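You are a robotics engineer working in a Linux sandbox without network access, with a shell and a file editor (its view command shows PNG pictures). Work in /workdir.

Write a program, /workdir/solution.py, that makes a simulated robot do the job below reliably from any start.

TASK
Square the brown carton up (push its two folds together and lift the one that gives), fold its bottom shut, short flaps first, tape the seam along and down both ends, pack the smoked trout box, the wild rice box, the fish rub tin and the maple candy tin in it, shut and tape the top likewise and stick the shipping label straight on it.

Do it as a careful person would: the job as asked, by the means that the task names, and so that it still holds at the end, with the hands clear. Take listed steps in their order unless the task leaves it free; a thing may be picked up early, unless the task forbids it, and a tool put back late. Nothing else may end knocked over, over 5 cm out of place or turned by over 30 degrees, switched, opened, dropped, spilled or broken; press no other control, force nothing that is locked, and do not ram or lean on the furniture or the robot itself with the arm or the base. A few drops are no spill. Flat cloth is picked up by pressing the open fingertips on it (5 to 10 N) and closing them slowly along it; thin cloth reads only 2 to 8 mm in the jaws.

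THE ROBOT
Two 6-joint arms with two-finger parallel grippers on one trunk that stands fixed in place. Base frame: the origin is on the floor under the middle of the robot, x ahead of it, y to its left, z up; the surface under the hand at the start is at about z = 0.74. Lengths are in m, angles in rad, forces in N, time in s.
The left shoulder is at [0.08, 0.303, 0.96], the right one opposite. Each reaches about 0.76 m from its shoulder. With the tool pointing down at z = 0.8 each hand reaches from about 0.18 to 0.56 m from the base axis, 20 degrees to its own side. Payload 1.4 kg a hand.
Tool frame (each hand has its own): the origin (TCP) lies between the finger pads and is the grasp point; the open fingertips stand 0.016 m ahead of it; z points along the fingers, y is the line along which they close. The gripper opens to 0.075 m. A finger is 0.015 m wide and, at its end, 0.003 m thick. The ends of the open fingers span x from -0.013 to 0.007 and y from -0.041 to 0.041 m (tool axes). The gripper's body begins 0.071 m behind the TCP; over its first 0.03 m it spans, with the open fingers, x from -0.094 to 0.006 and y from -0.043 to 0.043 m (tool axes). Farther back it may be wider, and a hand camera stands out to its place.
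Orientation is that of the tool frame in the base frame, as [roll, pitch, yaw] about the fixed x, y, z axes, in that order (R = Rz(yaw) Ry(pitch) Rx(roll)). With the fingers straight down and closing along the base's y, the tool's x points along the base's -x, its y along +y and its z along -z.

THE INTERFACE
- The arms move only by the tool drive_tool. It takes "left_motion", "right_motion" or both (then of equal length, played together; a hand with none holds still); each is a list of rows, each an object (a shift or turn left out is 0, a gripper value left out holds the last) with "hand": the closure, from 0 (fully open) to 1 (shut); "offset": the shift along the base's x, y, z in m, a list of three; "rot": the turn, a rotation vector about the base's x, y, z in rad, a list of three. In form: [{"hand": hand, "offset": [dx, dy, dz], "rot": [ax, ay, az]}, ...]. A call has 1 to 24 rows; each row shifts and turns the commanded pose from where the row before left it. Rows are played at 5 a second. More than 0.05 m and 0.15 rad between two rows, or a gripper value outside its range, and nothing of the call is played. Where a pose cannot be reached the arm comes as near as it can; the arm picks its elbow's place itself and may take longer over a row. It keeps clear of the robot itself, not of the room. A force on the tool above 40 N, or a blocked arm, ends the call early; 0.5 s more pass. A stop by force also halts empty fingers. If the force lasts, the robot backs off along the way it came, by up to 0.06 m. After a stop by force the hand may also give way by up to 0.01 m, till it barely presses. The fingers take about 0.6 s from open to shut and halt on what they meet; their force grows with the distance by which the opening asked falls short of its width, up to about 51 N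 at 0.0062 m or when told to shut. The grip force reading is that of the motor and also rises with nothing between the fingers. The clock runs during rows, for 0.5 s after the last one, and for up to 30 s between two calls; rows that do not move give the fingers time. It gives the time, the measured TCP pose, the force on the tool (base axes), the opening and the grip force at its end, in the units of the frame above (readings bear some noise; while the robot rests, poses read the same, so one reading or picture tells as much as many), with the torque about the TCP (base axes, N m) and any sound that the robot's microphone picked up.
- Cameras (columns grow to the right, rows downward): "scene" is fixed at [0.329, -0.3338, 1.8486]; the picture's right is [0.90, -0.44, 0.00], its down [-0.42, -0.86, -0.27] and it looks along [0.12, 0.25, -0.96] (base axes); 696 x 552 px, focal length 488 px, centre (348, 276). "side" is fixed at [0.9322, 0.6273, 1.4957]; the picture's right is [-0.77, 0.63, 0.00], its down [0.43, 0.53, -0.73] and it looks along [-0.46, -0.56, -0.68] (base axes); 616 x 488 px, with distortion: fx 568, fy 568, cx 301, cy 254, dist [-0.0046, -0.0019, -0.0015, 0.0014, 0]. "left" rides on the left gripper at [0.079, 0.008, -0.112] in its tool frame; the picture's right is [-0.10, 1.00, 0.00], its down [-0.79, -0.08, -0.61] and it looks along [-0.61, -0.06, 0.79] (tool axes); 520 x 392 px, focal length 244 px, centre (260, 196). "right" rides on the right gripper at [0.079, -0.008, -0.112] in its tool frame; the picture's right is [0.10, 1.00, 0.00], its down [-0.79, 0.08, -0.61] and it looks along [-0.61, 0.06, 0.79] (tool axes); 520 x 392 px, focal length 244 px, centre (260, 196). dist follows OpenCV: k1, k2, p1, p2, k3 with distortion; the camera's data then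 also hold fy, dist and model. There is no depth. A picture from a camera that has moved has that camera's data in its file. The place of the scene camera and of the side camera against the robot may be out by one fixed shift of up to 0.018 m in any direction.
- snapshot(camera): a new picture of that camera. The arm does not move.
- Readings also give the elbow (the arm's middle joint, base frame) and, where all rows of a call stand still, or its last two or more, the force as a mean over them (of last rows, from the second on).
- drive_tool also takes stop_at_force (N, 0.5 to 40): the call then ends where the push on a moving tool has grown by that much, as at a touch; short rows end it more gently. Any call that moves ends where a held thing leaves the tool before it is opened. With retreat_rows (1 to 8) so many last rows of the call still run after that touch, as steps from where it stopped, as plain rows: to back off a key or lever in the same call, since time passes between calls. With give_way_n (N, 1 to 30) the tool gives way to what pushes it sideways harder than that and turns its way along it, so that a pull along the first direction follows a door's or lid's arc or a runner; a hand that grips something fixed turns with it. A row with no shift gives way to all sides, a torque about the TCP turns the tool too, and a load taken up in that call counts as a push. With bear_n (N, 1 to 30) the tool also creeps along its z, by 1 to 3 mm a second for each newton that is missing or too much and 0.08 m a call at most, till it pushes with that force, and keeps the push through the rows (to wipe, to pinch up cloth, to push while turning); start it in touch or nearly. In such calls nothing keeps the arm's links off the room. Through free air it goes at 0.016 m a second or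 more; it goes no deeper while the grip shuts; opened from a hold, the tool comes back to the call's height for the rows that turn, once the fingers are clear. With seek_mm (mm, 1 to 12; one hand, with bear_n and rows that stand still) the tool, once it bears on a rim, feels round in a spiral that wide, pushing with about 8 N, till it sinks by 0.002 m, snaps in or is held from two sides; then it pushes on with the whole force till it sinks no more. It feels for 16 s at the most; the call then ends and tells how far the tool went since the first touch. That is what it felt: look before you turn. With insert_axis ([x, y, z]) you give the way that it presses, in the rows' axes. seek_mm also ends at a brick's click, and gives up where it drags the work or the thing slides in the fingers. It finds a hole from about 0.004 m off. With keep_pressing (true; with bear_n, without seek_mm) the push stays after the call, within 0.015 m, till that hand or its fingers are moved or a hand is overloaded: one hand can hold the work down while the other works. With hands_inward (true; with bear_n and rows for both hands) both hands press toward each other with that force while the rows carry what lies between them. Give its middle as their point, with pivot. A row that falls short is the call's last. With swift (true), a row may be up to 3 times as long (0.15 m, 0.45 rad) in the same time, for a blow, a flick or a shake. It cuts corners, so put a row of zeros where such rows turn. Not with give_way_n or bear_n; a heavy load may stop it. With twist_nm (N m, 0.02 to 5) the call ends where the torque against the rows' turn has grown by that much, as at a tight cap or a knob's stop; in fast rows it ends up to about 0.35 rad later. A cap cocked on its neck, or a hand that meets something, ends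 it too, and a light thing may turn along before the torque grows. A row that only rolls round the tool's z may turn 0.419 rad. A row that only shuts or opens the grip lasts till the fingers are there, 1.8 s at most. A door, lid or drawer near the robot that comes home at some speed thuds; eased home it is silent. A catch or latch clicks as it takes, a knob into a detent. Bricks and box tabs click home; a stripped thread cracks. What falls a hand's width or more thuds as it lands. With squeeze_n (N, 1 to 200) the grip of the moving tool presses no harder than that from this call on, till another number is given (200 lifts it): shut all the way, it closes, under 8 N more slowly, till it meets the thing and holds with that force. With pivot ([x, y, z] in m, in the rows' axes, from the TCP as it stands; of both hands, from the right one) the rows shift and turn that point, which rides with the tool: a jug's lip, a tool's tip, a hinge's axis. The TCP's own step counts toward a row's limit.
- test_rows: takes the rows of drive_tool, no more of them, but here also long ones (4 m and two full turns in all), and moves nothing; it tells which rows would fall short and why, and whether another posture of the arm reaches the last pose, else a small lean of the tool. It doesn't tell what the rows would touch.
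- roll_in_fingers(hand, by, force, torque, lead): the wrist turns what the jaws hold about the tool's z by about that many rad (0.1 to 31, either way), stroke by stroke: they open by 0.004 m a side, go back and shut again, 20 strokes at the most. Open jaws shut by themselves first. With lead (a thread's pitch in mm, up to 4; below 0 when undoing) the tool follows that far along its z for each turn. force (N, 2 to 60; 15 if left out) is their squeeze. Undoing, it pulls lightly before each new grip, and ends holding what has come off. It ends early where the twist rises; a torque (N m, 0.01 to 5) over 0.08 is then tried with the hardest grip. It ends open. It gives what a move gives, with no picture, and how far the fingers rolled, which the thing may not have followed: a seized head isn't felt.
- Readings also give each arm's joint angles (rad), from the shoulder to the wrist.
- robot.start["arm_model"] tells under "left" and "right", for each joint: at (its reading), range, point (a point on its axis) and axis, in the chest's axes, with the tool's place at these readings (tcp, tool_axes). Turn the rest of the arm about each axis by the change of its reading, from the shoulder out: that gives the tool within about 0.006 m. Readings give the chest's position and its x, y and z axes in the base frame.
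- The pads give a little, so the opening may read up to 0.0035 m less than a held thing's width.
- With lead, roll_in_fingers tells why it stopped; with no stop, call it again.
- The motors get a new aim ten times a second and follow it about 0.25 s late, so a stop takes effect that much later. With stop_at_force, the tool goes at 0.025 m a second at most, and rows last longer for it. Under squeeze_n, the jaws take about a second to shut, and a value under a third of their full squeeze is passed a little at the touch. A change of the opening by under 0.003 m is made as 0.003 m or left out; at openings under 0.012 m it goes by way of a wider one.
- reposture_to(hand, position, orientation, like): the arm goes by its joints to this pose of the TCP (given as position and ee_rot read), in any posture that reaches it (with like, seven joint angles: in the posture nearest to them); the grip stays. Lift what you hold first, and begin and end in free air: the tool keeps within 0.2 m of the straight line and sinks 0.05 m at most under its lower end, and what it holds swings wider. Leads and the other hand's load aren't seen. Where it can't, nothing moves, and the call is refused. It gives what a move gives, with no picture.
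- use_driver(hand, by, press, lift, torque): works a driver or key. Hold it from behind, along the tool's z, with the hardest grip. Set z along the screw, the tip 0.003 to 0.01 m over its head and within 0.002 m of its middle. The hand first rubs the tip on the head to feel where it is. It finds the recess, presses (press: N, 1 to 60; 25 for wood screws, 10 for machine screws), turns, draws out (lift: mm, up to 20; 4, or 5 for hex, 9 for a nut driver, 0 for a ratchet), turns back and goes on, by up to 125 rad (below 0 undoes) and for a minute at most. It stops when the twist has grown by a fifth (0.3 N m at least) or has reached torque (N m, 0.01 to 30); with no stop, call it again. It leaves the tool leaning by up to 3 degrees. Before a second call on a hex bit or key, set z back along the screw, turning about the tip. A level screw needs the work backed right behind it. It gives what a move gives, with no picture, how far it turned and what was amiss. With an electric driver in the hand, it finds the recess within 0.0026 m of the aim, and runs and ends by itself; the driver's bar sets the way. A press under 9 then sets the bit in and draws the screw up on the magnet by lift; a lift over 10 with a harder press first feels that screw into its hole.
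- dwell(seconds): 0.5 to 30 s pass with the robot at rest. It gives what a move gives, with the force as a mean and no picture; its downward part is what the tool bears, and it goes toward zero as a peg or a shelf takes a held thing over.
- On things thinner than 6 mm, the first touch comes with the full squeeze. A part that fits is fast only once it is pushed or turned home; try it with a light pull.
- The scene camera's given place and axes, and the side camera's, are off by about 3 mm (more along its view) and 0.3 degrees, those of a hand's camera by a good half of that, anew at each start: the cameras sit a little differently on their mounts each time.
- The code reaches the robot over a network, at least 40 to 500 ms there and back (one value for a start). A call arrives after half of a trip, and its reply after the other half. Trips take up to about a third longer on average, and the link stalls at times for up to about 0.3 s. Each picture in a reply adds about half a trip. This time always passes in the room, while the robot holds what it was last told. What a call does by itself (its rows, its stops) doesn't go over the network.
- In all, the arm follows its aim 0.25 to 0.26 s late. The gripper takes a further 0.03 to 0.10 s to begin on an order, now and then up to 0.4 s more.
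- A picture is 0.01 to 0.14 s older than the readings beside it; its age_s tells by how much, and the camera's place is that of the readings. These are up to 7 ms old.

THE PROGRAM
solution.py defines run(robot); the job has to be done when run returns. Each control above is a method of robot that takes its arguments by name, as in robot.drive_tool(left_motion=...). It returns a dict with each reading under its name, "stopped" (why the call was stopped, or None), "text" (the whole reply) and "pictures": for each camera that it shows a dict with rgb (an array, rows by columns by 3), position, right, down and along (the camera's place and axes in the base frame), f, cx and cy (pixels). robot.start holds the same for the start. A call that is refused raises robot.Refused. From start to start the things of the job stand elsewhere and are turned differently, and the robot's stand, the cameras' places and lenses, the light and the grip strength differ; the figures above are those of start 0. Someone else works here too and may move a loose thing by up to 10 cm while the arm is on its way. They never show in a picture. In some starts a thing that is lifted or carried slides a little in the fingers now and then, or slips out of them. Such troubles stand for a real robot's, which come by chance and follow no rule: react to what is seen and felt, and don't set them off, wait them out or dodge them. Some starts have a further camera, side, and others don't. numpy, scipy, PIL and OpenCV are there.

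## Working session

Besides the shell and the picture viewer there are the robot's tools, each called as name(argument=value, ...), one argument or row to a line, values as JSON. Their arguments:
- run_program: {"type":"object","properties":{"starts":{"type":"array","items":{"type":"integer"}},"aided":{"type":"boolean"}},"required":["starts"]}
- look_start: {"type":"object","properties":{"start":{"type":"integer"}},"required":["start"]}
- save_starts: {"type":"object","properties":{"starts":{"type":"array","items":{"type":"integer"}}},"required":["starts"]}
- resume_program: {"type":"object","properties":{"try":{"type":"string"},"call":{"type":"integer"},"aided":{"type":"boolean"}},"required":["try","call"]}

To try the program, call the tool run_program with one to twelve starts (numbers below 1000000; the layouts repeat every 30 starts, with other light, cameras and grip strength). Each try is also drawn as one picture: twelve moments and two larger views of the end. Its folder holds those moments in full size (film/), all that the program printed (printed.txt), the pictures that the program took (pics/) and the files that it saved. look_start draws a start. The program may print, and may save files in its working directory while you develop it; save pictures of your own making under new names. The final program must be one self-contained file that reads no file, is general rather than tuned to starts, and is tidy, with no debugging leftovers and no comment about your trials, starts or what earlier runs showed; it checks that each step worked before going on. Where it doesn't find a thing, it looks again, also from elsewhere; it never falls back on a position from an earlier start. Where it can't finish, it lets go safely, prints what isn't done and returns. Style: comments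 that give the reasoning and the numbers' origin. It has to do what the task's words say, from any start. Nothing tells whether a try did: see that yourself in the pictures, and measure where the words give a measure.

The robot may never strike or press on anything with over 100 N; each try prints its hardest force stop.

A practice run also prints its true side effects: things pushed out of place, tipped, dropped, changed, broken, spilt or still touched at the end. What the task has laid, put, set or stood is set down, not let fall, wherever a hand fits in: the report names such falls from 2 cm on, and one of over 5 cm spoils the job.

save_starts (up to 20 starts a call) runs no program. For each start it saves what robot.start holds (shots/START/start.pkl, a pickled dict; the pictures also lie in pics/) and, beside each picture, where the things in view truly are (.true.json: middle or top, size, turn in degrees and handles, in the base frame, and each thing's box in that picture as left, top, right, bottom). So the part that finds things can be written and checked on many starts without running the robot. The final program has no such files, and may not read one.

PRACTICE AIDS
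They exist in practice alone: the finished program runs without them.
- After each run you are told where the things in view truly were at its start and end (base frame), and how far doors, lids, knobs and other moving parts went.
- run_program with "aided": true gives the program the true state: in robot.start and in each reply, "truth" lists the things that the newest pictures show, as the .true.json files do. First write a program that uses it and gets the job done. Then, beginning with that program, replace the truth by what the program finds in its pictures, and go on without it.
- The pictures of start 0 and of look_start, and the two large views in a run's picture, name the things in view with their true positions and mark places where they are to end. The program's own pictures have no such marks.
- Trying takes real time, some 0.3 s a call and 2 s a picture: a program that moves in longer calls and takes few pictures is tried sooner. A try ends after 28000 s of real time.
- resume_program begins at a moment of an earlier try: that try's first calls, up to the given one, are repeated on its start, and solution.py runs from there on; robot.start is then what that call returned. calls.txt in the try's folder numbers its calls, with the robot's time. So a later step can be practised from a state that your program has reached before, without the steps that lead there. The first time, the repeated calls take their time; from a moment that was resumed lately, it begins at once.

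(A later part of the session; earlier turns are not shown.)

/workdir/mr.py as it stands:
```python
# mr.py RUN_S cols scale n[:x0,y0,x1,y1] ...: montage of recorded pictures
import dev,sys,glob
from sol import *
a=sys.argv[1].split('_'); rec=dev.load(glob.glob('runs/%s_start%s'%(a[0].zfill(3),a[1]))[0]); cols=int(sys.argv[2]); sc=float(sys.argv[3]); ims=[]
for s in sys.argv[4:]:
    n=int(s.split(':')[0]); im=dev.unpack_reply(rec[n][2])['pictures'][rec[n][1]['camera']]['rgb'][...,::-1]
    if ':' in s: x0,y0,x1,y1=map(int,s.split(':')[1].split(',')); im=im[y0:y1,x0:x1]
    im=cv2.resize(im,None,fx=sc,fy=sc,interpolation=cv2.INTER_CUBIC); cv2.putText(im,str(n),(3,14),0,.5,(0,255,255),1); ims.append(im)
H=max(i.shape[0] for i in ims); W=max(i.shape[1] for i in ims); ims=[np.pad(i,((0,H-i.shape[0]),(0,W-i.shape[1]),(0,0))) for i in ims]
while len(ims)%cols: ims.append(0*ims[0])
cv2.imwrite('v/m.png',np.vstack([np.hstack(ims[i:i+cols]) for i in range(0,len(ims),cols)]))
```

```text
truly, at the start (base frame, m): brown carton middle [0.298, 0.118, 0.742], turned -74.0 degrees; smoked trout box middle [0.236, 0.407, 0.754], turned -85.0 degrees; brown carton inside top [0.256, 0.105, 0.823], turned -74.0 degrees; wild rice box middle [0.359, 0.424, 0.758], turned 171.0 degrees; fish rub tin middle [0.401, 0.308, 0.759], turned -86.0 degrees; maple candy tin middle [0.502, 0.335, 0.759], turned -58.0 degrees; shipping label middle [0.459, -0.416, 0.815], turned -112.0 degrees; brown carton back bottom flap middle [0.256, -0.061, 0.751], turned to 0.0 degrees (shut 90.0, open 0.0); brown carton back wall middle [0.343, -0.036, 0.751], turned to 178.0 degrees (shut 90.0, open 0.0); brown carton front bottom flap middle [0.211, 0.092, 0.742], turned to 0.0 degrees (shut 90.0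, open 0.0); brown carton left bottom flap middle [0.206, 0.122, 0.748], turned to 0.0 degrees (shut 90.0, open 0.0); brown carton left wall middle [0.29, 0.147, 0.748], turned to 2.0 degrees (shut 90.0, open 0.0); brown carton right bottom flap middle [0.268, -0.089, 0.745], turned to -0.0 degrees (shut 90.0, open 0.0); brown carton right wall middle [0.352, -0.065, 0.745], turned to 2.0 degrees (shut 90.0, open 0.0); brown carton left top flap middle [0.374, 0.171, 0.748], turned to 0.0 degrees (shut 90.0, open 0.0); brown carton back top flap middle [0.431, -0.01, 0.751], turned to 0.0 degrees (shut 90.0, open 0.0)
truly, at the end (base frame, m): brown carton middle [0.529, -0.103, 0.792], turned -87.0 degrees; shipping label middle [0.412, -0.106, 0.858], turned 2.0 degrees; brown carton right top flap middle [0.453, -0.176, 0.836], turned to 94.3 degrees (shut 90.0, open 0.0); brown carton back top flap middle [0.406, -0.104, 0.843], turned to 90.1 degrees (shut 90.0, open 0.0); brown carton front top flap middle [0.488, -0.105, 0.843], turned to 90.3 degrees (shut 90.0, open 0.0); brown carton right wall middle [0.453, -0.216, 0.792], turned to 91.7 degrees (shut 90.0, open 0.0); brown carton back wall middle [0.365, -0.107, 0.792], turned to 88.3 degrees (shut 90.0, open 0.0); brown carton right bottom flap middle [0.453, -0.176, 0.747], turned to 91.6 degrees (shut 90.0, open 0.0); brown carton left top flap middle [0.442, -0.034, 0.839], turned to 90.0 degrees (shut 90.0, open 0.0); brown carton left wall middle [0.441, 0.007, 0.792], turned to 91.7 degrees (shut 90.0, open 0.0); leaflet middle [0.66, -0.009, 0.873], turned -90.0 degrees; blue tape gun middle [0.268, -0.366, 0.769], turned -94.0 degrees; label feeder middle [0.483, -0.425, 0.777], turned -112.0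 degrees
truly, parts that move: brown carton back bottom flap turns from 90 (shut) to 0 (open) degrees: 0 at the start, -19.6 to 90.6 on the way, 90 at the end; brown carton back wall turns from 90 (shut) to 0 (open) degrees: 178 at the start, 45 to 178 on the way, 88.3 at the end; brown carton front bottom flap turns from 90 (shut) to 0 (open) degrees: 0 at the start, -1.5 to 90.3 on the way, 90 at the end; brown carton left bottom flap turns from 90 (shut) to 0 (open) degrees: 0 at the start, -6.5 to 129.6 on the way, 89.7 at the end; brown carton left wall turns from 90 (shut) to 0 (open) degrees: 2 at the start, 2 to 135 on the way, 91.7 at the end; brown carton right bottom flap turns from 90 (shut) to 0 (open) degrees: -0 at the start, -0.2 to 156.5 on the way, 91.6 at the end; brown carton right wall turns from 90 (shut) to 0 (open) degrees: 2 at the start, 2 to 135 on the way, 91.7 at the end; brown carton left top flap turns from 90 (shut) to 0 (open) degrees: 0 at the start, -5.3 to 122.7 on the way, 90 at the end
542 %s (call %d, %.0f s)'%(k,name,px.n,px.time)); step(rig,bench)
                                                             ~~~~^^^^^^^^^^^
  File "/workdir/sol.py", line 2278, in stick_label
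    rig.m

start 81: the program ran to its end; ended at 1138 s after 613 calls; force stops 0; side effects: post label is still touched; picture: runs/111_start81/film.png
truly, at the start (base frame, m): brown carton middle [0.421, 0.097, 0.742], turned 12.0 degrees; smoked trout box middle [0.334, 0.402, 0.754], turned -85.0 degrees; brown carton inside top [0.431, 0.054, 0.823], turned 12.0 degrees; wild rice box middle [0.565, 0.547, 0.758], turned -126.0 degrees; fish rub tin middle [0.673, 0.361, 0.759], turned -155.0 degrees; maple candy tin middle [0.482, 0.426, 0.759], turned 100.0 degrees; shipping label middle [0.437, -0.432, 0.815], turned -69.0 degrees; brown carton left bottom flap middle [0.411, 0.005, 0.748], turned to 0.0 degrees (shut 90.0, open 0.0); brown carton left wall middle [0.392, 0.091, 0.748], turned to 2.0 degrees (shut 90.0, open 0.0); brown carton front bottom flap middle [0.441, 0.008, 0.742], turned to 0.0 degrees (shut 90.0, open 0.0); brown carton left top flap middle [0.373, 0.176, 0.748], turned to 0.0 degrees (shut 90.0, open 0.0); brown carton front top flap middle [0.402, 0.186, 0.742], turned to 0.0 degrees (shut 90.0, open 0.0); blue tape gun middle [0.527, -0.189, 0.769], turned 24.0 degrees; brown carton back top flap middle [0.558, 0.22, 0.751], turned to 0.0 degrees (shut 90.0, open 0.0); brown carton back bottom flap middle [0.597, 0.042, 0.751], turned to 0.0 degrees (shut 90.0, open 0.0); brown carton back wall middle [0.578, 0.131, 0.751], turned to 178.0 degrees (shut 90.0, open 0.0)
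truly, at the end (base frame, m): brown carton middle [0.535, -0.101, 0.792], turned -86.0 degrees; shipping label middle [0.412, -0.108, 0.856], turned 5.0 degrees; brown carton right top flap middle [0.46, -0.175, 0.836], turned to 94.5 degrees (shut 90.0, open 0.0); brown carton back top flap middle [0.412, -0.105, 0.843], turned to 90.3 degrees (shut 90.0, open 0.0); brown carton right wall middle [0.462, -0.216, 0.792], turned to 91.7 degrees (shut 90.0, open 0.0); brown carton front top flap middle [0.495, -0.104, 0.843], turned to 90.3 degrees (shut 90.0, open 0.0); brown carton back wall middle [0.372, -0.108, 0.792], turned to 88.3 degrees (shut 90.0, open 0.0); brown carton right bottom flap middle [0.46, -0.175, 0.747], turned to 92.0 degrees (shut 90.0, open 0.0); brown carton left top flap middle [0.447, -0.034, 0.839], turned to 90.0 degrees (shut 90.0, open 0.0); blue tape gun middle [0.309, -0.258, 0.769], turned -64.0 degrees; brown carton left wall middle [0.445, 0.007, 0.792], turned to 91.7 degrees (shut 90.0, open 0.0); label feeder middle [0.461, -0.423, 0.777], turned -69.0 degrees
truly, parts that move: brown carton left bottom flap turns from 90 (shut) to 0 (open) degrees: 0 at the start, -5.8 to 127.8 on the way, 89.7 at the end; brown carton left wall turns from 90 (shut) to 0 (open) degrees: 2 at the start, 2 to 135 on the way, 91.7 at the end; brown carton front bottom flap turns from 90 (shut) to 0 (open) degrees: 0 at the start, -0.7 to 90.3 on the way, 90 at the end; brown carton left top flap turns from 90 (shut) to 0 (open) degrees: 0 at the start, -5.1 to 123.7 on the way, 90 at the end; brown carton front top flap turns from 90 (shut) to 0 (open) degrees: 0 at the start, -2.1 to 90.4 on the way, 90.3 at the end; brown carton back top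 flap turns from 90 (shut) to 0 (open) degrees: 0 at the start, -1.2 to 90.3 on the way, 90.3 at the end; brown carton back bottom flap turns from 90 (shut) to 0 (open) degrees: 0 at the start, -19.5 to 90.4 on the way, 90 at the end; brown carton back wall turns from 90 (shut) to 0 (open) degrees: 178 at the start, 45 to 178 on the way, 88.3 at the end
611 %s (call %d, %.0f s)'%(k,name,px.n,px.time)); step(rig,bench)
                                                             ~~~~^^^^^^^^^^^
  File "/workdir/sol.py", line 2278, in stick_label
    rig.m

start 69: the program ran to its end; ended at 1052 s after 579 calls; force stops 0; side effects: post label is still touched; picture: runs/111_start69/film.png
truly, at the start (base frame, m): smoked trout box middle [0.494, 0.433, 0.754], turned 149.0 degrees; brown carton inside top [0.414, 0.105, 0.823], turned -108.0 degrees; wild rice box middle [0.677, 0.391, 0.758], turned -89.0 degrees; fish rub tin middle [0.527, 0.288, 0.759], turned 164.0 degrees; maple candy tin middle [0.344, 0.409, 0.759], turned -23.0 degrees; shipping label middle [0.437, -0.426, 0.815], turned -93.0 degrees; brown carton back bottom flap middle [0.32, -0.032, 0.751], turned to 0.0 degrees (shut 90.0, open 0.0); brown carton right bottom flap middle [0.314, -0.062, 0.745], turned to -0.0 degrees (shut 90.0, open 0.0); brown carton back wall middle [0.407, -0.061, 0.751], turned to 178.0 degrees (shut 90.0, open 0.0); brown carton right wall middle [0.397, -0.089, 0.745], turned to 2.0 degrees (shut 90.0, open 0.0); brown carton front bottom flap middle [0.369, 0.12, 0.742], turned to 0.0 degrees (shut 90.0, open 0.0); brown carton back top flap middle [0.494, -0.089, 0.751], turned to 0.0 degrees (shut 90.0, open 0.0); brown carton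 right top flap middle [0.481, -0.116, 0.745], turned to -0.0 degrees (shut 90.0, open 0.0); brown carton left bottom flap middle [0.382, 0.147, 0.748], turned to 0.0 degrees (shut 90.0, open 0.0); brown carton left wall middle [0.466, 0.12, 0.748], turned to 2.0 degrees (shut 90.0, open 0.0); brown carton front top flap middle [0.543, 0.063, 0.742], turned to 0.0 degrees (shut 90.0, open 0.0)
truly, at the end (base frame, m): brown carton middle [0.534, -0.108, 0.792], turned -87.0 degrees; shipping label middle [0.413, -0.112, 0.858], turned 3.0 degrees; brown carton right top flap middle [0.457, -0.181, 0.836], turned to 94.6 degrees (shut 90.0, open 0.0); brown carton back top flap middle [0.411, -0.109, 0.843], turned to 90.3 degrees (shut 90.0, open 0.0); brown carton front top flap middle [0.493, -0.11, 0.843], turned to 90.3 degrees (shut 90.0, open 0.0); brown carton right wall middle [0.458, -0.221, 0.792], turned to 91.7 degrees (shut 90.0, open 0.0); brown carton back wall middle [0.37, -0.112, 0.792], turned to 88.3 degrees (shut 90.0, open 0.0); brown carton right bottom flap middle [0.457, -0.181, 0.746], turned to 90.9 degrees (shut 90.0, open 0.0); brown carton left top flap middle [0.447, -0.039, 0.839], turned to 90.0 degrees (shut 90.0, open 0.0); brown carton left wall middle [0.446, 0.002, 0.792], turned to 91.7 degrees (shut 90.0, open 0.0); blue tape gun middle [0.306, -0.325, 0.769], turned -65.0 degrees; label feeder middle [0.463, -0.428, 0.777], turned -93.0 degrees
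truly, parts that move: brown carton back bottom flap turns from 90 (shut) to 0 (open) degrees: 0 at the start, -19.7 to 90.6 on the way, 90 at the end; brown carton right bottom flap turns from 90 (shut) to 0 (open) degrees: -0 at the start, -0 to 155.2 on the way, 90.9 at the end; brown carton back wall turns from 90 (shut) to 0 (open) degrees: 178 at the start, 45 to 178 on the way, 88.3 at the end; brown carton right wall turns from 90 (shut) to 0 (open) degrees: 2 at the start, 2 to 135 on the way, 91.7 at the end; brown carton front bottom flap turns from 90 (shut) to 0 (open) degrees: 0 at the start, -0.7 to 90.3 on the way, 90 at the end; brown carton back top flap turns from 90 (shut) to 0 (open) degrees: 0 at the start, -3.6 to 90.3 on the way, 90.3 at the end; brown carton right top flap turns from 90 (shut) to 0 (open) degrees: -0 at the start, -0 to 155.3 on the way, 94.6 at the end; brown carton left bottom flap turns from 90 (shut) to 0 (open) degrees: 0 at the start, -5.6 to 130.6 on the way, 89.7 at the end
577 %s (call %d, %.0f s)'%(k,name,px.n,px.time)); step(rig,bench)
                                                             ~~~~^^^^^^^^^^^
  File "/workdir/sol.py", line 2278, in stick_label
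    rig.m

start 73: the program ran to its end; ended at 1135 s after 565 calls; force stops 0; side effects: post label is still touched; picture: runs/111_start73/film.png
truly, at the start (base frame, m): brown carton middle [0.312, 0.102, 0.742], turned -63.0 degrees; smoked trout box middle [0.251, 0.348, 0.754], turned -104.0 degrees; brown carton inside top [0.272, 0.082, 0.823], turned -63.0 degrees; wild rice box middle [0.362, 0.378, 0.758], turned -118.0 degrees; fish rub tin middle [0.48, 0.46, 0.759], turned -114.0 degrees; maple candy tin middle [0.535, 0.276, 0.759], turned -4.0 degrees; shipping label middle [0.329, -0.447, 0.815], turned -62.0 degrees; brown carton back bottom flap middle [0.303, -0.082, 0.751], turned to 0.0 degrees (shut 90.0, open 0.0); brown carton back wall middle [0.385, -0.041, 0.751], turned to 178.0 degrees (shut 90.0, open 0.0); brown carton front bottom flap middle [0.231, 0.061, 0.742], turned to 0.0 degrees (shut 90.0, open 0.0); brown carton left bottom flap middle [0.221, 0.089, 0.748], turned to 0.0 degrees (shut 90.0, open 0.0); brown carton left wall middle [0.299, 0.129, 0.748], turned to 2.0 degrees (shut 90.0, open 0.0); brown carton back top flap middle [0.466, 0.001, 0.751], turned to 0.0 degrees (shut 90.0, open 0.0); brown carton front top flap middle [0.394, 0.143, 0.742], turned to 0.0 degrees (shut 90.0, open 0.0); brown carton left top flap middle [0.377, 0.168, 0.748], turned to 0.0 degrees (shut 90.0, open 0.0); blue tape gun middle [0.415, -0.248, 0.769], turned 4.0 degrees
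truly, at the end (base frame, m): brown carton middle [0.532, -0.108, 0.792], turned -87.0 degrees; shipping label middle [0.416, -0.105, 0.855], turned 3.0 degrees; brown carton right top flap middle [0.456, -0.181, 0.837], turned to 92.9 degrees (shut 90.0, open 0.0); brown carton back top flap middle [0.409, -0.11, 0.843], turned to 90.3 degrees (shut 90.0, open 0.0); brown carton front top flap middle [0.492, -0.11, 0.843], turned to 90.3 degrees (shut 90.0, open 0.0); brown carton back wall middle [0.368, -0.112, 0.792], turned to 88.2 degrees (shut 90.0, open 0.0); brown carton right wall middle [0.457, -0.222, 0.792], turned to 91.8 degrees (shut 90.0, open 0.0); brown carton right bottom flap middle [0.456, -0.181, 0.746], turned to 91.1 degrees (shut 90.0, open 0.0); brown carton left top flap middle [0.445, -0.039, 0.839], turned to 90.0 degrees (shut 90.0, open 0.0); brown carton left wall middle [0.444, 0.002, 0.792], turned to 91.8 degrees (shut 90.0, open 0.0); label feeder middle [0.351, -0.435, 0.777], turned -61.0 degrees; blue tape gun middle [0.501, -0.418, 0.769], turned -75.0 degrees; leaflet middle [0.705, -0.036, 0.873], turned -90.0 degrees
truly, parts that move: brown carton back bottom flap turns from 90 (shut) to 0 (open) degrees: 0 at the start, -18.7 to 90.6 on the way, 90 at the end; brown carton back wall turns from 90 (shut) to 0 (open) degrees: 178 at the start, 45 to 178 on the way, 88.2 at the end; brown carton front bottom flap turns from 90 (shut) to 0 (open) degrees: 0 at the start, -0.6 to 90.3 on the way, 90 at the end; brown carton left bottom flap turns from 90 (shut) to 0 (open) degrees: 0 at the start, -5.2 to 131.4 on the way, 89.7 at the end; brown carton left wall turns from 90 (shut) to 0 (open) degrees: 2 at the start, 2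 to 135 on the way, 91.8 at the end; brown carton back top flap turns from 90 (shut) to 0 (open) degrees: 0 at the start, -1.9 to 90.3 on the way, 90.3 at the end; brown carton front top flap turns from 90 (shut) to 0 (open) degrees: 0 at the start, -0.8 to 90.4 on the way, 90.3 at the end; brown carton left top flap turns from 90 (shut) to 0 (open) degrees: 0 at the start, -4.9 to 125.4 on the way, 90 at the end
563 %s (call %d, %.0f s)'%(k,name,px.n,px.time)); step(rig,bench)
                                                             ~~~~^^^^^^^^^^^
  File "/workdir/sol.py", line 2278, in stick_label
    rig.m

start 65: the program ran to its end; ended at 1274 s after 631 calls; force stops 0; side effects: post label is still touched; picture: runs/111_start65/film.png
truly, at the start (base frame, m): smoked trout box middle [0.314, 0.424, 0.754], turned 12.0 degrees; brown carton inside top [0.455, 0.157, 0.823], turned -103.0 degrees; wild rice box middle [0.476, 0.348, 0.758], turned -121.0 degrees; fish rub tin middle [0.322, 0.285, 0.759], turned -102.0 degrees; maple candy tin middle [0.31, 0.178, 0.759], turned -116.0 degrees; shipping label middle [0.365, -0.429, 0.815], turned -109.0 degrees; brown carton back bottom flap middle [0.373, 0.012, 0.751], turned to 0.0 degrees (shut 90.0, open 0.0); brown carton right bottom flap middle [0.37, -0.018, 0.745], turned to -0.0 degrees (shut 90.0, open 0.0); brown carton left bottom flap middle [0.42, 0.196, 0.748], turned to 0.0 degrees (shut 90.0, open 0.0); brown carton front bottom flap middle [0.409, 0.168, 0.742], turned to 0.0 degrees (shut 90.0, open 0.0); brown carton back wall middle [0.462, -0.009, 0.751], turned to 178.0 degrees (shut 90.0, open 0.0); brown carton right wall middle [0.455, -0.038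, 0.745], turned to 2.0 degrees (shut 90.0, open 0.0); brown carton left wall middle [0.505, 0.177, 0.748], turned to 2.0 degrees (shut 90.0, open 0.0); blue tape gun middle [0.431, -0.237, 0.769], turned 3.0 degrees; brown carton right top flap middle [0.541, -0.058, 0.745], turned to -0.0 degrees (shut 90.0, open 0.0); brown carton back top flap middle [0.551, -0.029, 0.751], turned to 0.0 degrees (shut 90.0, open 0.0)
truly, at the end (base frame, m): brown carton middle [0.533, -0.105, 0.792], turned -87.0 degrees; shipping label middle [0.413, -0.112, 0.857], turned 2.0 degrees; brown carton right top flap middle [0.457, -0.179, 0.836], turned to 94.2 degrees (shut 90.0, open 0.0); brown carton back top flap middle [0.41, -0.107, 0.843], turned to 90.3 degrees (shut 90.0, open 0.0); brown carton right wall middle [0.458, -0.219, 0.792], turned to 91.8 degrees (shut 90.0, open 0.0); brown carton front top flap middle [0.492, -0.108, 0.843], turned to 90.3 degrees (shut 90.0, open 0.0); brown carton back wall middle [0.369, -0.11, 0.792], turned to 88.2 degrees (shut 90.0, open 0.0); brown carton left top flap middle [0.446, -0.037, 0.839], turned to 90.0 degrees (shut 90.0, open 0.0); brown carton left wall middle [0.445, 0.004, 0.792], turned to 91.8 degrees (shut 90.0, open 0.0); label feeder middle [0.39, -0.437, 0.777], turned -109.0 degrees; blue tape gun middle [0.55, -0.43, 0.769], turned -85.0 degrees; leaflet middle [0.805, -0.071, 0.873], turned -84.0 degrees
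truly, parts that move: brown carton back bottom flap turns from 90 (shut) to 0 (open) degrees: 0 at the start, -18.7 to 90.6 on the way, 90 at the end; brown carton right bottom flap turns from 90 (shut) to 0 (open) degrees: -0 at the start, -0.6 to 154.7 on the way, 90.4 at the end; brown carton left bottom flap turns from 90 (shut) to 0 (open) degrees: 0 at the start, -5.6 to 128.1 on the way, 89.7 at the end; brown carton front bottom flap turns from 90 (shut) to 0 (open) degrees: 0 at the start, -1.4 to 90.3 on the way, 90 at the end; brown carton back wall turns from 90 (shut) to 0 (open) degrees: 178 at the start, 45 to 178 on the way, 88.2 at the end; brown carton right wall turns from 90 (shut) to 0 (open) degrees: 2 at the start, 2 to 135 on the way, 91.8 at the end; brown carton left wall turns from 90 (shut) to 0 (open) degrees: 2 at the start, 2 to 135 on the way, 91.8 at the end; brown carton right top flap turns from 90 (shut) to 0 (open) degrees: -0 at the start, -0.6 to 155 on the way, 94.2 at the end
629 %s (call %d, %.0f s)'%(k,name,px.n,px.time)); step(rig,bench)
                                                             ~~~~^^^^^^^^^^^
  File "/workdir/sol.py", line 2278, in stick_label
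    rig.m

start 66: the program ran to its end; ended at 1050 s after 597 calls; force stops 0; side effects: post label is still touched; picture: runs/111_start66/film.png
truly, at the start (base frame, m): brown carton middle [0.468, 0.098, 0.742], turned -81.0 degrees; smoked trout box middle [0.306, 0.443, 0.754], turned -101.0 degrees; brown carton inside top [0.424, 0.09, 0.823], turned -81.0 degrees; wild rice box middle [0.491, 0.323, 0.758], turned 97.0 degrees; fish rub tin middle [0.423, 0.432, 0.759], turned 29.0 degrees; maple candy tin middle [0.53, 0.439, 0.759], turned -96.0 degrees; shipping label middle [0.374, -0.471, 0.815], turned -88.0 degrees; brown carton back bottom flap middle [0.404, -0.075, 0.751], turned to 0.0 degrees (shut 90.0, open 0.0); brown carton front bottom flap middle [0.378, 0.083, 0.742], turned to 0.0 degrees (shut 90.0, open 0.0); brown carton left bottom flap middle [0.377, 0.113, 0.748], turned to 0.0 degrees (shut 90.0, open 0.0); brown carton right bottom flap middle [0.413, -0.104, 0.745], turned to -0.0 degrees (shut 90.0, open 0.0); brown carton back wall middle [0.494, -0.06, 0.751], turned to 178.0 degrees (shut 90.0, open 0.0); brown carton left wall middle [0.463, 0.127, 0.748], turned to 2.0 degrees (shut 90.0, open 0.0); blue tape gun middle [0.432, -0.274, 0.769], turned 22.0 degrees; brown carton back top flap middle [0.584, -0.045, 0.751], turned to 0.0 degrees (shut 90.0, open 0.0); brown carton front top flap middle [0.558, 0.112, 0.742], turned to 0.0 degrees (shut 90.0, open 0.0)
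truly, at the end (base frame, m): brown carton middle [0.529, -0.104, 0.792], turned -86.0 degrees; shipping label middle [0.411, -0.112, 0.856], turned 4.0 degrees; brown carton right top flap middle [0.453, -0.178, 0.836], turned to 94.6 degrees (shut 90.0, open 0.0); brown carton back top flap middle [0.406, -0.107, 0.843], turned to 90.2 degrees (shut 90.0, open 0.0); brown carton front top flap middle [0.489, -0.107, 0.843], turned to 90.3 degrees (shut 90.0, open 0.0); brown carton right wall middle [0.454, -0.218, 0.792], turned to 91.8 degrees (shut 90.0, open 0.0); brown carton back wall middle [0.366, -0.109, 0.792], turned to 88.2 degrees (shut 90.0, open 0.0); brown carton right bottom flap middle [0.453, -0.178, 0.746], turned to 90.6 degrees (shut 90.0, open 0.0); brown carton left top flap middle [0.441, -0.036, 0.839], turned to 90.0 degrees (shut 90.0, open 0.0); brown carton left wall middle [0.44, 0.005, 0.792], turned to 91.8 degrees (shut 90.0, open 0.0); blue tape gun middle [0.526, -0.404, 0.769], turned -70.0 degrees; label feeder middle [0.4, -0.47, 0.777], turned -88.0 degrees; leaflet middle [0.737, 0.084, 0.873], turned -86.0 degrees
truly, parts that move: brown carton back bottom flap turns from 90 (shut) to 0 (open) degrees: 0 at the start, -20.5 to 90.6 on the way, 90 at the end; brown carton front bottom flap turns from 90 (shut) to 0 (open) degrees: 0 at the start, -0.5 to 90.3 on the way, 90 at the end; brown carton left bottom flap turns from 90 (shut) to 0 (open) degrees: 0 at the start, -5.8 to 123.1 on the way, 89.7 at the end; brown carton right bottom flap turns from 90 (shut) to 0 (open) degrees: -0 at the start, -0 to 156 on the way, 90.6 at the end; brown carton back wall turns from 90 (shut) to 0 (open) degrees: 178 at the start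, 45 to 178 on the way, 88.2 at the end; brown carton left wall turns from 90 (shut) to 0 (open) degrees: 2 at the start, 2 to 135 on the way, 91.8 at the end; brown carton back top flap turns from 90 (shut) to 0 (open) degrees: 0 at the start, -2.5 to 90.3 on the way, 90.2 at the end; brown carton front top flap turns from 90 (shut) to 0 (open) degrees: 0 at the start, -1.7 to 90.4 on the way, 90.3 at the end
595 %s (call %d, %.0f s)'%(k,name,px.n,px.time)); step(rig,bench)
                                                             ~~~~^^^^^^^^^^^
  File "/workdir/sol.py", line 2278, in stick_label
    rig.m
```

```bash
cd /workdir && cat parts/88_label.py parts/75_flaps.py; ./lg 111_89 150 | cut -c1-170; ./py mr.py 111_89 2 1 154 156
```

```text
# ---------------------------------------------------------------- the label

def label_tool(p, heading, dip):
    """Fingertips at p, one over the other, pointing along the heading; the camera is to their left."""
    R = frame(turn(ahead(heading + 90), dip) @ ahead(heading), ahead(heading + 90))
    return Way(tip_at(p, R), R)


def take_label(rig, bench):
    """Pinch the end that stands 24 mm out of the feeder, as flatly as the arm can, and draw it off."""
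    arm = rig.right
    for _ in range(3):
        rig.park("right")
        label = find(rig, "shipping label", spot_label, "right", [bench.label.p])
        along = ahead(label.heading)
        end = at_height(label.p, LABEL_HEIGHT) - along * 0.038
        dip = max(range(40, 71, 5), key=lambda dip: min(0.1, arm.margin(*label_tool(end, label.heading, dip)[:2])))
        p, R = label_tool(end, label.heading, dip)[:2]
        ready = p - R[:, 2] * 0.06
        rig.travel(right=arm.swing(arm.raised(ready + Z * 0.08, R, closure(0.04))) + [arm.raised(ready, R)])
        rig.settle("right")
        seen = spot_label(rig.look("right"))
        if not seen or norm(seen.p - label.p) < 0.012:
            rig.move(right=Way(p, R), step=0.012)
            rig.settle("right")
            # Its glue side sticks to the lower finger, so the hand rises as that finger comes in.
            rig.move(right=[Way(p + Z * up, R, grip) for up, grip in ((0.004, 0.7), (0.008, 0.85), (0.012, 1))], hold=3)
            rig.move(right=[arm.raised(p - along * back + Z * up, R) for back, up in ((0.02, 0.025), (0.03, 0.06), (0.03, 0.14))], step=0.012)
            return
        rig.move(right=arm.rise(0.98))
    raise Failed("the shipping label could not be taken")


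def paper_on(view, top):
    """The pixels over the carton's top that are pale, and not the colour of card or tape."""
    colours = Colours(view)
    window, mask = outline(view, top)
    over = np.zeros(colours.tan.shape, bool)
    over[window] = mask > 0.5
    return over & ~colours.tan & (colours.light > 0)


def is_labelled(view, bare, place, top):
    """The paper that is new since the top was bare has the label's size, and lies in line with the seam."""
    lid = put(shut(top), place)
    shape = [block(0.057, 0.038, top - TABLE, top - TABLE)]
    paper = cv2.morphologyEx(paper_on(view, lid).astype(np.uint8), cv2.MORPH_CLOSE, np.ones((7, 7), np.uint8)) > 0
    label = fit_shape(view, np.where(paper, ~bare, -1), shape, lambda _: place.p - ahead(place.heading) * 0.03, range(0, 180, 15))
    return share(view, paper, put(shape, label)) > 0.8 and abs(wrap(label.heading - place.heading - 90, 180)) < 10


def stick_label(rig, bench):
    """On the near flap, along the seam, as the leaflet shows it."""
    top, across = RIM_UPRIGHT + CARD, -0.034

    def see():
        bench.carton = see_shut(rig, bench.carton, top)
        return Box(bench.carton, top), put(shut(top), bench.carton)

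    def held(along, up, dip=25):
        return label_tool(box.at(across, along, up), box.heading + 90, dip)

    rig.park(*SIDE)
    box, lid = see()
    bare = paper_on(rig.look(), lid)  # glare on the tape
    for _ in range(3):
        take_label(rig, bench)
        rig.travel(right=rig.right.swing(held(-0.1, 0.13, 35), held(-0.035, 0.09)))
        if not still_there(rig, shut(top), bench.carton):
            box, lid = see()
            rig.move(right=held(-0.035, 0.09))
        # It is too thin to be felt in the jaws. Hanging from them, it hides a tenth of the top.
        view = rig.look()
        if share(view, paper_on(view, lid) & ~bare, lid) > 0.03:
            break
    else:
        raise Failed("the shipping label did not come off its feeder")
    rig.settle("right")
    # Its free end lands first. The lower finger's rib keeps the held end 15 mm up.
    rig.move(right=[held(-0.03, 0.06), held(-0.035, 0.045), held(-0.04, 0.03), held(-0.043, 0.015)], step=0.008)
    rig.move(left=rig.left.swing(LEFT_WAITS) + fingertip_way_in(box) + [fingertip(box, across, 0.028, 0.03)], step=0.035)
    rig.settle("left")
    rig.move(left=[fingertip(box, across, 0.028, 0), fingertip(box, across, 0.028, 0, 8)], step=0.012)
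    rig.move(right=Way(grip=closure(0.011)))
    rig.move(right=[held(-0.055, 0.014), held(-0.085, 0.016), held(-0.115, 0.03)], step=0.008)
    rig.travel(right=rig.right.rise(0.98))
    rig.park("right")
    for along in (0.003, -0.022, -0.045, 0.05):
        rig.move(left=[Way(push=ZERO), Way(rig.left.p + Z * 0.015), fingertip(box, across, along, 0.015),
                       fingertip(box, across, along, 0), fingertip(box, across, along, 0, 6)], step=0.015, hold=2)
    rig.move(left=[Way(push=ZERO)] + fingertip_way_in(box)[::-1], step=0.035)
    rig.park("left")
    if not is_labelled(rig.look(), bare, bench.carton, top):
        raise Failed("the shipping label is not straight on the carton")


def put_gun_back(rig, bench):
    """The carton now stands near where the gun lay, so it is first pushed to the left."""
    top = RIM_UPRIGHT + CARD
    rig.park(*SIDE)
    box = Box(see_shut(rig, bench.carton, top), TABLE + 0.05)
    R = down(box.heading + 90, 30)
    way = max(solid[:, 1].max() for solid in put(GUN_PLAN, bench.gun_home)) + 0.05 + HALF_L - box.origin[1]

    def pusher(along, up=0.0):
        return Way(tip_at(box.at(0, -HALF_L - 0.012 + along, up), R), R, 0)

    if way > 0:
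        rig.travel(right=rig.right.swing(pusher(-0.03, 0.16)) + [pusher(-0.03)])
        rig.move(right=pusher(way + 0.02), step=0.012)
        rig.move(right=[pusher(way - 0.02), rig.right.raised(*pusher(way - 0.04, 0.16)[:2])])
    move_gun(rig, bench, bench.gun_home)


# ---------------------------------------------------------------- folding the flaps

# Heights of the long flaps' hinges: bottom up on its top flaps, and upright on its taped bottom.
RIM_UPSIDE_DOWN = TABLE + FLAP + WALL + 0.0005
RIM_UPRIGHT = TABLE + WALL + 0.0015
CARD = 0.003


class Flap:
    """A flap and the hand that works it. Angles count from upright, inwards."""

    def __init__(self, box, name, hand, pitch, shift=0.0):
        self.box, self.short = box, name in SIDE
        self.inward = ahead(box.heading + {"left": -90, "right": 90, "near": 0, "far": 180}[name])
        self.axis = np.cross(Z, self.inward)
        if self.short:  # these hinge one thickness lower, to lie under the long ones
            self.hinge, self.R = box.at(up=-CARD) - self.inward * HALF_L, down(box.heading, pitch)
        else:
            self.hinge = box.at(along=shift) - self.inward * HALF_W
            self.R = down(box.heading - 90 * SIDE[hand], pitch)

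    def pinch(self, grip, up=0.0, angle=0.0, skew=0.0):
        Q = turn(self.axis, angle)
        return Way(self.hinge + Q @ Z * 0.063 + Z * up, turn(Z, skew) @ Q @ self.R, grip, ZERO)

    def push(self, angle, lean, radius, force=0.0, up=0.0, opening=0.055):
        """The outer finger's pad on the flap. The other finger must be far enough off to let it turn."""
        Q, R = turn(self.axis, angle), turn(self.axis, -lean) @ self.R
        normal = Q @ self.inward
        p = tip_at(self.hinge + Q @ Z * radius - normal * CARD + Z * up, R, y=-np.sign(R[:, 1] @ self.inward) * opening / 2)
        if not self.short:
            normal = turn(self.axis, min(angle + 5, 90)) @ self.inward
        return Way(p, R, closure(opening), normal * force)

    def under(self, arm):
        """The flap's angle as the outer finger on it shows it, and that finger's distance from the hinge."""
        p, R = arm.pose()
        pad = p + R @ vec(0, -np.sign(R[:, 1] @ self.inward) * arm.opening / 2, 0.016) - self.hinge
        inward = pad @ self.inward + CARD
        return math.degrees(math.atan2(inward, pad[2])), math.hypot(inward, pad[2])

    def astride(self, up, opening, outside, press=0.0):
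        """Astride the wall, the outer pad that far outside the hinge."""
        R = down(self.box.heading, 10)
        p = self.hinge + self.inward * (opening / 2 - outside) + Z * up - self.box.across * 0.018
        return Way(tip_at(p, R), R, closure(opening), -Z * press)


def see_open(rig, guess, rim, angles=(0, 0, 0, 0), least=0.55):
    """The standing carton's place, and its short walls' turn out of square. Angles are as in standing()."""
    place, extras, match = fit_carton(rig.look(), lambda *e: standing(rim, e[:4], e[4]), guess,
                                      (*angles, 0), (5, 5, 5, 5, 8))
    if match < least:
        raise Failed("the carton does not stand open")
    return place, extras[4]


def see_shut(rig, guess, top):
    place, _, match = fit_carton(rig.look(), lambda: shut(top), guess)
    if match < 0.3:
        raise Failed("the shut carton is not to be seen")
    return place


def carry_by_flaps(rig, bench, rim, goal):
    """Pinch both short flaps and draw the carton to the goal. That squares its walls, too.

    The fingers close in line with the flaps and turn them square afterwards: turned beforehand,
    they would slide along the flaps and swing the long walls round instead.
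    """
    def pinches(place, skew, grip, up=0.0):
        box = Box(place, rim)
        return {hand: Flap(box, hand, hand, pitch).pinch(grip, up, skew=skew) for hand, pitch in (("left", 30), ("right", 20))}

    for _ in range(3):
        rig.park(*SIDE)
        seen = place, skew = see_open(rig, bench.carton, rim)
        above = pinches(*seen, 0.2, 0.09)
        rig.travel(**{hand: arm.swing(arm.raised(*above[hand][:3])) for hand, arm in rig.arms.items()})
        rig.move(**pinches(*seen, 0.2, 0.045))
        rig.settle(*SIDE)
        if still_there(rig, standing(rim, (0,) * 4, skew), place):
            rig.move(**pinches(*seen, 0.2), step=0.02)
            rig.move(**pinches(*seen, 1))
            if all(map(has_card, rig.arms.values())):
                over = -0.1 * skew  # the creases spring back by about that much
                rig.move(**pinches(goal, over, 1, 0.003), step=0.015, swivel=0.05)
                rig.move(**pinches(goal, over, 1))
                rig.settle(*SIDE)
                bench.carton = goal
                return
            rig.move(**pinches(*seen, 0.2))
        rig.move(**{hand: arm.rise(rim + 0.15) for hand, arm in rig.arms.items()})
    raise Failed("the short flaps could not be pinched")


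# Angle, the hand's lean, the pad's distance from the hinge, and the force that the crease needs.
SHORT_FOLD = ((0, 5, 0.062, 0), (15, 10, 0.062, 1.5), (30, 14, 0.062, 2.5), (45, 18, 0.062, 3), (60, 20, 0.062, 3),
              (75, 20, 0.062, 3), (90, 20, 0.06, 3), (105, 18, 0.058, 3.5), (120, 12, 0.056, 4))


def fold_short_flaps(rig, box):
    """From the pinch of both. Ends with the left hand holding its flap down, astride the near one.

    A long flap jams on a short one that stands up at all, and a flap springs back to 0.6 of the
    angle it was held at. There is one hand to hold a short flap down, so the other flap is folded
    to 155 degrees, by squeezing it against its wall, and then stays under the rim.
    """
    left, right = Flap(box, "left", "left", 30), Flap(box, "right", "right", 20)

    def back_off(arm, flap, up):
        return [flap.push(100, 15, 0.056), flap.push(80, 15, 0.056), arm.raised(*flap.push(70, 10, 0.058, up=up)[:3])]

    rig.move(left=left.pinch(1, angle=-6), right=right.push(*SHORT_FOLD[0]))
    rig.move(right=[right.push(*row) for row in SHORT_FOLD], step=0.012, hold=8)
    rig.move(right=back_off(rig.right, right, 0.03) + [right.astride(0.045, 0.075, 0.014)], step=0.02)
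    rig.settle("right")
    # The fingers narrow on the way down, or the inner one would get past the flap's edge and jam.
    rig.move(right=[right.astride(-0.02, 0.075, 0.016, 3), right.astride(-0.0415, 0.062, 0.013, 3)], step=0.015)
    rig.move(right=[right.astride(-0.0415, opening, outside, 2) for opening, outside
                    in ((0.054, 0.011), (0.044, 0.008), (0.033, 0.005), (0.0235, 0.003))], step=0.005)

    R = down(box.heading - 90, 55)

    def hold(up, outside, press=0.0, back=0.0):
        p = box.at(-HALF_W - 0.004 - outside + 0.035 / 2, 0.068 + back, up)
        return Way(tip_at(p, R, 0.002), R, closure(0.035), -Z * press)

    rig.move(left=left.push(*SHORT_FOLD[0]))
    rig.move(left=[left.push(*row) for row in (*SHORT_FOLD, (130, 8, 0.056, 4.5))], step=0.012, hold=15)
    rig.move(left=back_off(rig.left, left, 0.07) + [hold(0.1, 0.012, back=0.06)], step=0.025)
    rig.settle("left")
    rig.move(left=[hold(0.045, 0.012), hold(0.02, 0.008), hold(-0.006, 0.004, 4), hold(-0.006, 0, 4)], step=0.012)
    rig.move(right=[right.astride(-0.04, 0.045, 0.008), right.astride(-0.035, 0.07, 0.014), right.astride(0.03, 0.07, 0.014),
                    rig.right.raised(*right.astride(0.1, 0.07, 0.014)[:3])], step=0.02)


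def see_while_held(rig, bench, rim, near, far):
    """The carton slides a little under each fold. The left arm hides up to half of it."""
    rig.park("right")
    bench.carton, _ = see_open(rig, bench.carton, rim, (near, far, 95, 95), least=0.25)
    return Box(bench.carton, rim)


class LongFlap(Flap):
    """A long crease yields at 0.42 N m, from 35 degrees on. Pressed flat, it rests at 54."""

    REST = 54
    ANGLES = (0, 8, 15, 25, 40, 60, 75, 90)

    def __init__(self, box, name):
        if name == "far":
            super().__init__(box, name, "right", 50)
            self.hand, self.opening = "right", 0.05
            self.leans, self.forces = (-30, -28, -26, -23, -18, -9, -4, 0), (0, 3.5, 5, 6.3, 7.3, 7.3, 7.3, 9)
        else:  # it needs more at first, while it rubs over the left short flap
            super().__init__(box, name, "left", 45, 0.04)
            self.hand, self.opening = "left", 0.06
            self.leans, self.forces = (5, 8, 10, 14, 22, 25, 25, 25), (0, 4, 7, 9, 9, 8, 8, 10)

    def pad(self, angle, force=0.0, up=0.0):
        return self.push(angle, np.interp(angle, self.ANGLES, self.leans), 0.062, force, up, self.opening)

    def press_over(self, rig, rest, with_counter):
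        """Push it flat from the angle at which it rests, and return the angle at which it then rests.

        The push keeps 15 degrees ahead of the flap. With a fixed plan the soft arm would run the
        finger off the edge where the crease is weak, and down to the hinge where it is strong.
        """
        arm, angle, radius, extra, reached = rig.arms[self.hand], rest - 7, 0.062, 0.0, 0.0
        for _ in range(13):
            goal = max(angle + 15, 8) if angle < 65 else 90
            force = np.interp(goal - max(rest, 0), self.ANGLES, self.forces) * 0.062 / np.clip(radius, 0.05, 0.07)
            rig.move(**with_counter(self.pad(goal, force + extra)), step=0.012)
            angle, radius = self.under(arm)
            if radius > FLAP + 0.002 or angle > min(goal + 40, 100):  # the finger is off the flap
                break
            if goal == 90 and angle > 68:
                rig.move(**{self.hand: Way()}, hold=10)  # a crease takes 2 s to keep its angle
                for way in (self.pad(70, 4), self.pad(50), self.pad(50, up=0.03)):
                    rig.move(**with_counter(way), step=0.015)
                return self.REST
            # Push harder while it lags, and stop that at once when it runs ahead.
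            reached, extra = angle, extra if angle < goal + 8 else min(extra, 0)
            extra = np.clip(extra + np.clip((goal - angle) / 8, -1, 1), -1.5, 3.5)
        rig.move(**with_counter(Way(arm.pose()[0], push=ZERO)))
        return max(rest, 0.5 * reached)


def fold_far_flap(rig, box, rest):
    """The right hand pushes it down while the left one keeps the carton from sliding.

    The push aims a little towards the other hand's hold, so that the pair of forces does not
    turn the carton.
    """
    far = LongFlap(box, "far")

    def with_counter(way):
        push = way.push - box.along * 0.3 * (way.push @ box.across)
        return {"left": Way(push=-4 * Z - 0.8 * at_height(push, 0)), "right": way._replace(push=push)}

    rig.travel(right=rig.right.swing(far.pad(rest - 21, up=0.06)))
    rig.settle("right")
    rig.move(right=[far.pad(rest - 21), far.pad(rest - 4)], step=0.02)
    rest = far.press_over(rig, rest, with_counter)
    rig.move(right=Way(at_height(rig.right.p, box.origin[2] + 0.135)), step=0.02)
    return rest


def fold_near_flap(rig, box, rest):
    """The left hand pushes it down, against the right hand's fingers behind the far wall."""
    near, hook_R = LongFlap(box, "near"), turn(box.along, -22) @ down(box.heading + 90, 45)

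    def hook(across, up, push=ZERO):
        return Way(tip_at(box.at(across, -0.02, up), hook_R), hook_R, 1, push)

    def with_counter(way):
        level_part = way.push @ box.across
        aside, counter = -box.along * 0.3 * level_part, 0.85 * level_part + 0.5
        return {"left": way._replace(push=way.push + aside),
                "right": hook(0.1, -0.015, -counter * (box.across + 0.7 * Z) - 0.3 * aside)}

    rig.travel(right=rig.right.swing(hook(0.08, 0.11)))
    rig.move(right=[hook(0.115, 0.03), hook(0.115, -0.015), hook(0.1, -0.015)], step=0.02)
    if rig.left.p[2] > box.origin[2] + FLAP:  # no longer astride the flap
        rig.move(left=[near.pad(rest - 20, up=0.07), near.pad(rest - 20)], step=0.02)
    rig.move(left=near.pad(rest - 6), step=0.015)
    rest = near.press_over(rig, rest, with_counter)
    rig.move(left=Way(at_height(rig.left.p, box.origin[2] + 0.135)), right=[hook(0.115, 0), hook(0.09, 0.1)], step=0.02)
    return rest


def hold_seam(rig, bench, rim):
    """Press both long flaps flat with the left hand, keep them so, and return the shut top.

    They rest at 54 degrees, 0.03 m apart, and a fingertip goes on each. One that misses its flap
    drops between them, which shows as the hand being off the seam.
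    """
    def press(up, force=0.0):
        R = down(box.heading - 90, 40)
        return Way(tip_at(box.at(aside, 0.065, up), R, 0.002), R, closure(0.058), -Z * force)

    for aside in (0.004, 0.009, -0.002):  # the pressing arm falls short by 4 mm
        box = see_while_held(rig, bench, rim, LongFlap.REST, LongFlap.REST)
        rig.move(left=[press(0.11), press(0.075)])
        rig.settle("left")
        rig.move(left=[press(0.04), press(0.025, 8), press(0.012, 14), press(CARD, 18)], step=0.01, hold=3)
        bench.carton = see_shut(rig, bench.carton, rim + CARD)
        top = Box(bench.carton, rim + CARD)
        if rig.left.lag()[2] < 0.013 and abs((rig.left.pose()[0] - top.origin) @ top.across) < 0.015:
            return top
        rig.move(left=[press(0.025, 8), press(0.05), press(0.135)], step=0.015)
    raise Failed("the long flaps did not lie flat")


def fold_shut(rig, bench, rim):
    carry_by_flaps(rig, bench, rim, SHUT_AT)
    fold_short_flaps(rig, Box(bench.carton, rim))
    near, far = 0, -4
    for _ in range(5):
        box = see_while_held(rig, bench, rim, near, far)
        if far != LongFlap.REST:
            far = fold_far_flap(rig, box, far)
        else:
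            near = fold_near_flap(rig, box, near)
        if near == LongFlap.REST:
            return
    raise Failed("a long flap could not be folded")


150 stand_up:1586 R[-16,2,9 r3 w37.8] c 406,31,869 h-0.3 t89 w84 B[0 -0 0 -4] 
151 stand_up:1587 R[0,-3,-4 r0 w37.8] 
152 stand_up:1588 R[0,-2,-2 r1 w37.8] 
== 4 fold its bottom shut (call 152, 287 s)
153 carry_by_flaps:1671 R[-1,0,0 r1 w37.8] 
154 = fit_carton (410,27 h-0.8 (0 -2.03 0.156 -5.78 -5) 0.359) T 
== 154 FAILED the carton does not stand open @shut_bottom:2079 fold_shut:1852 carry_by_flaps:1672 see_open:1649
```

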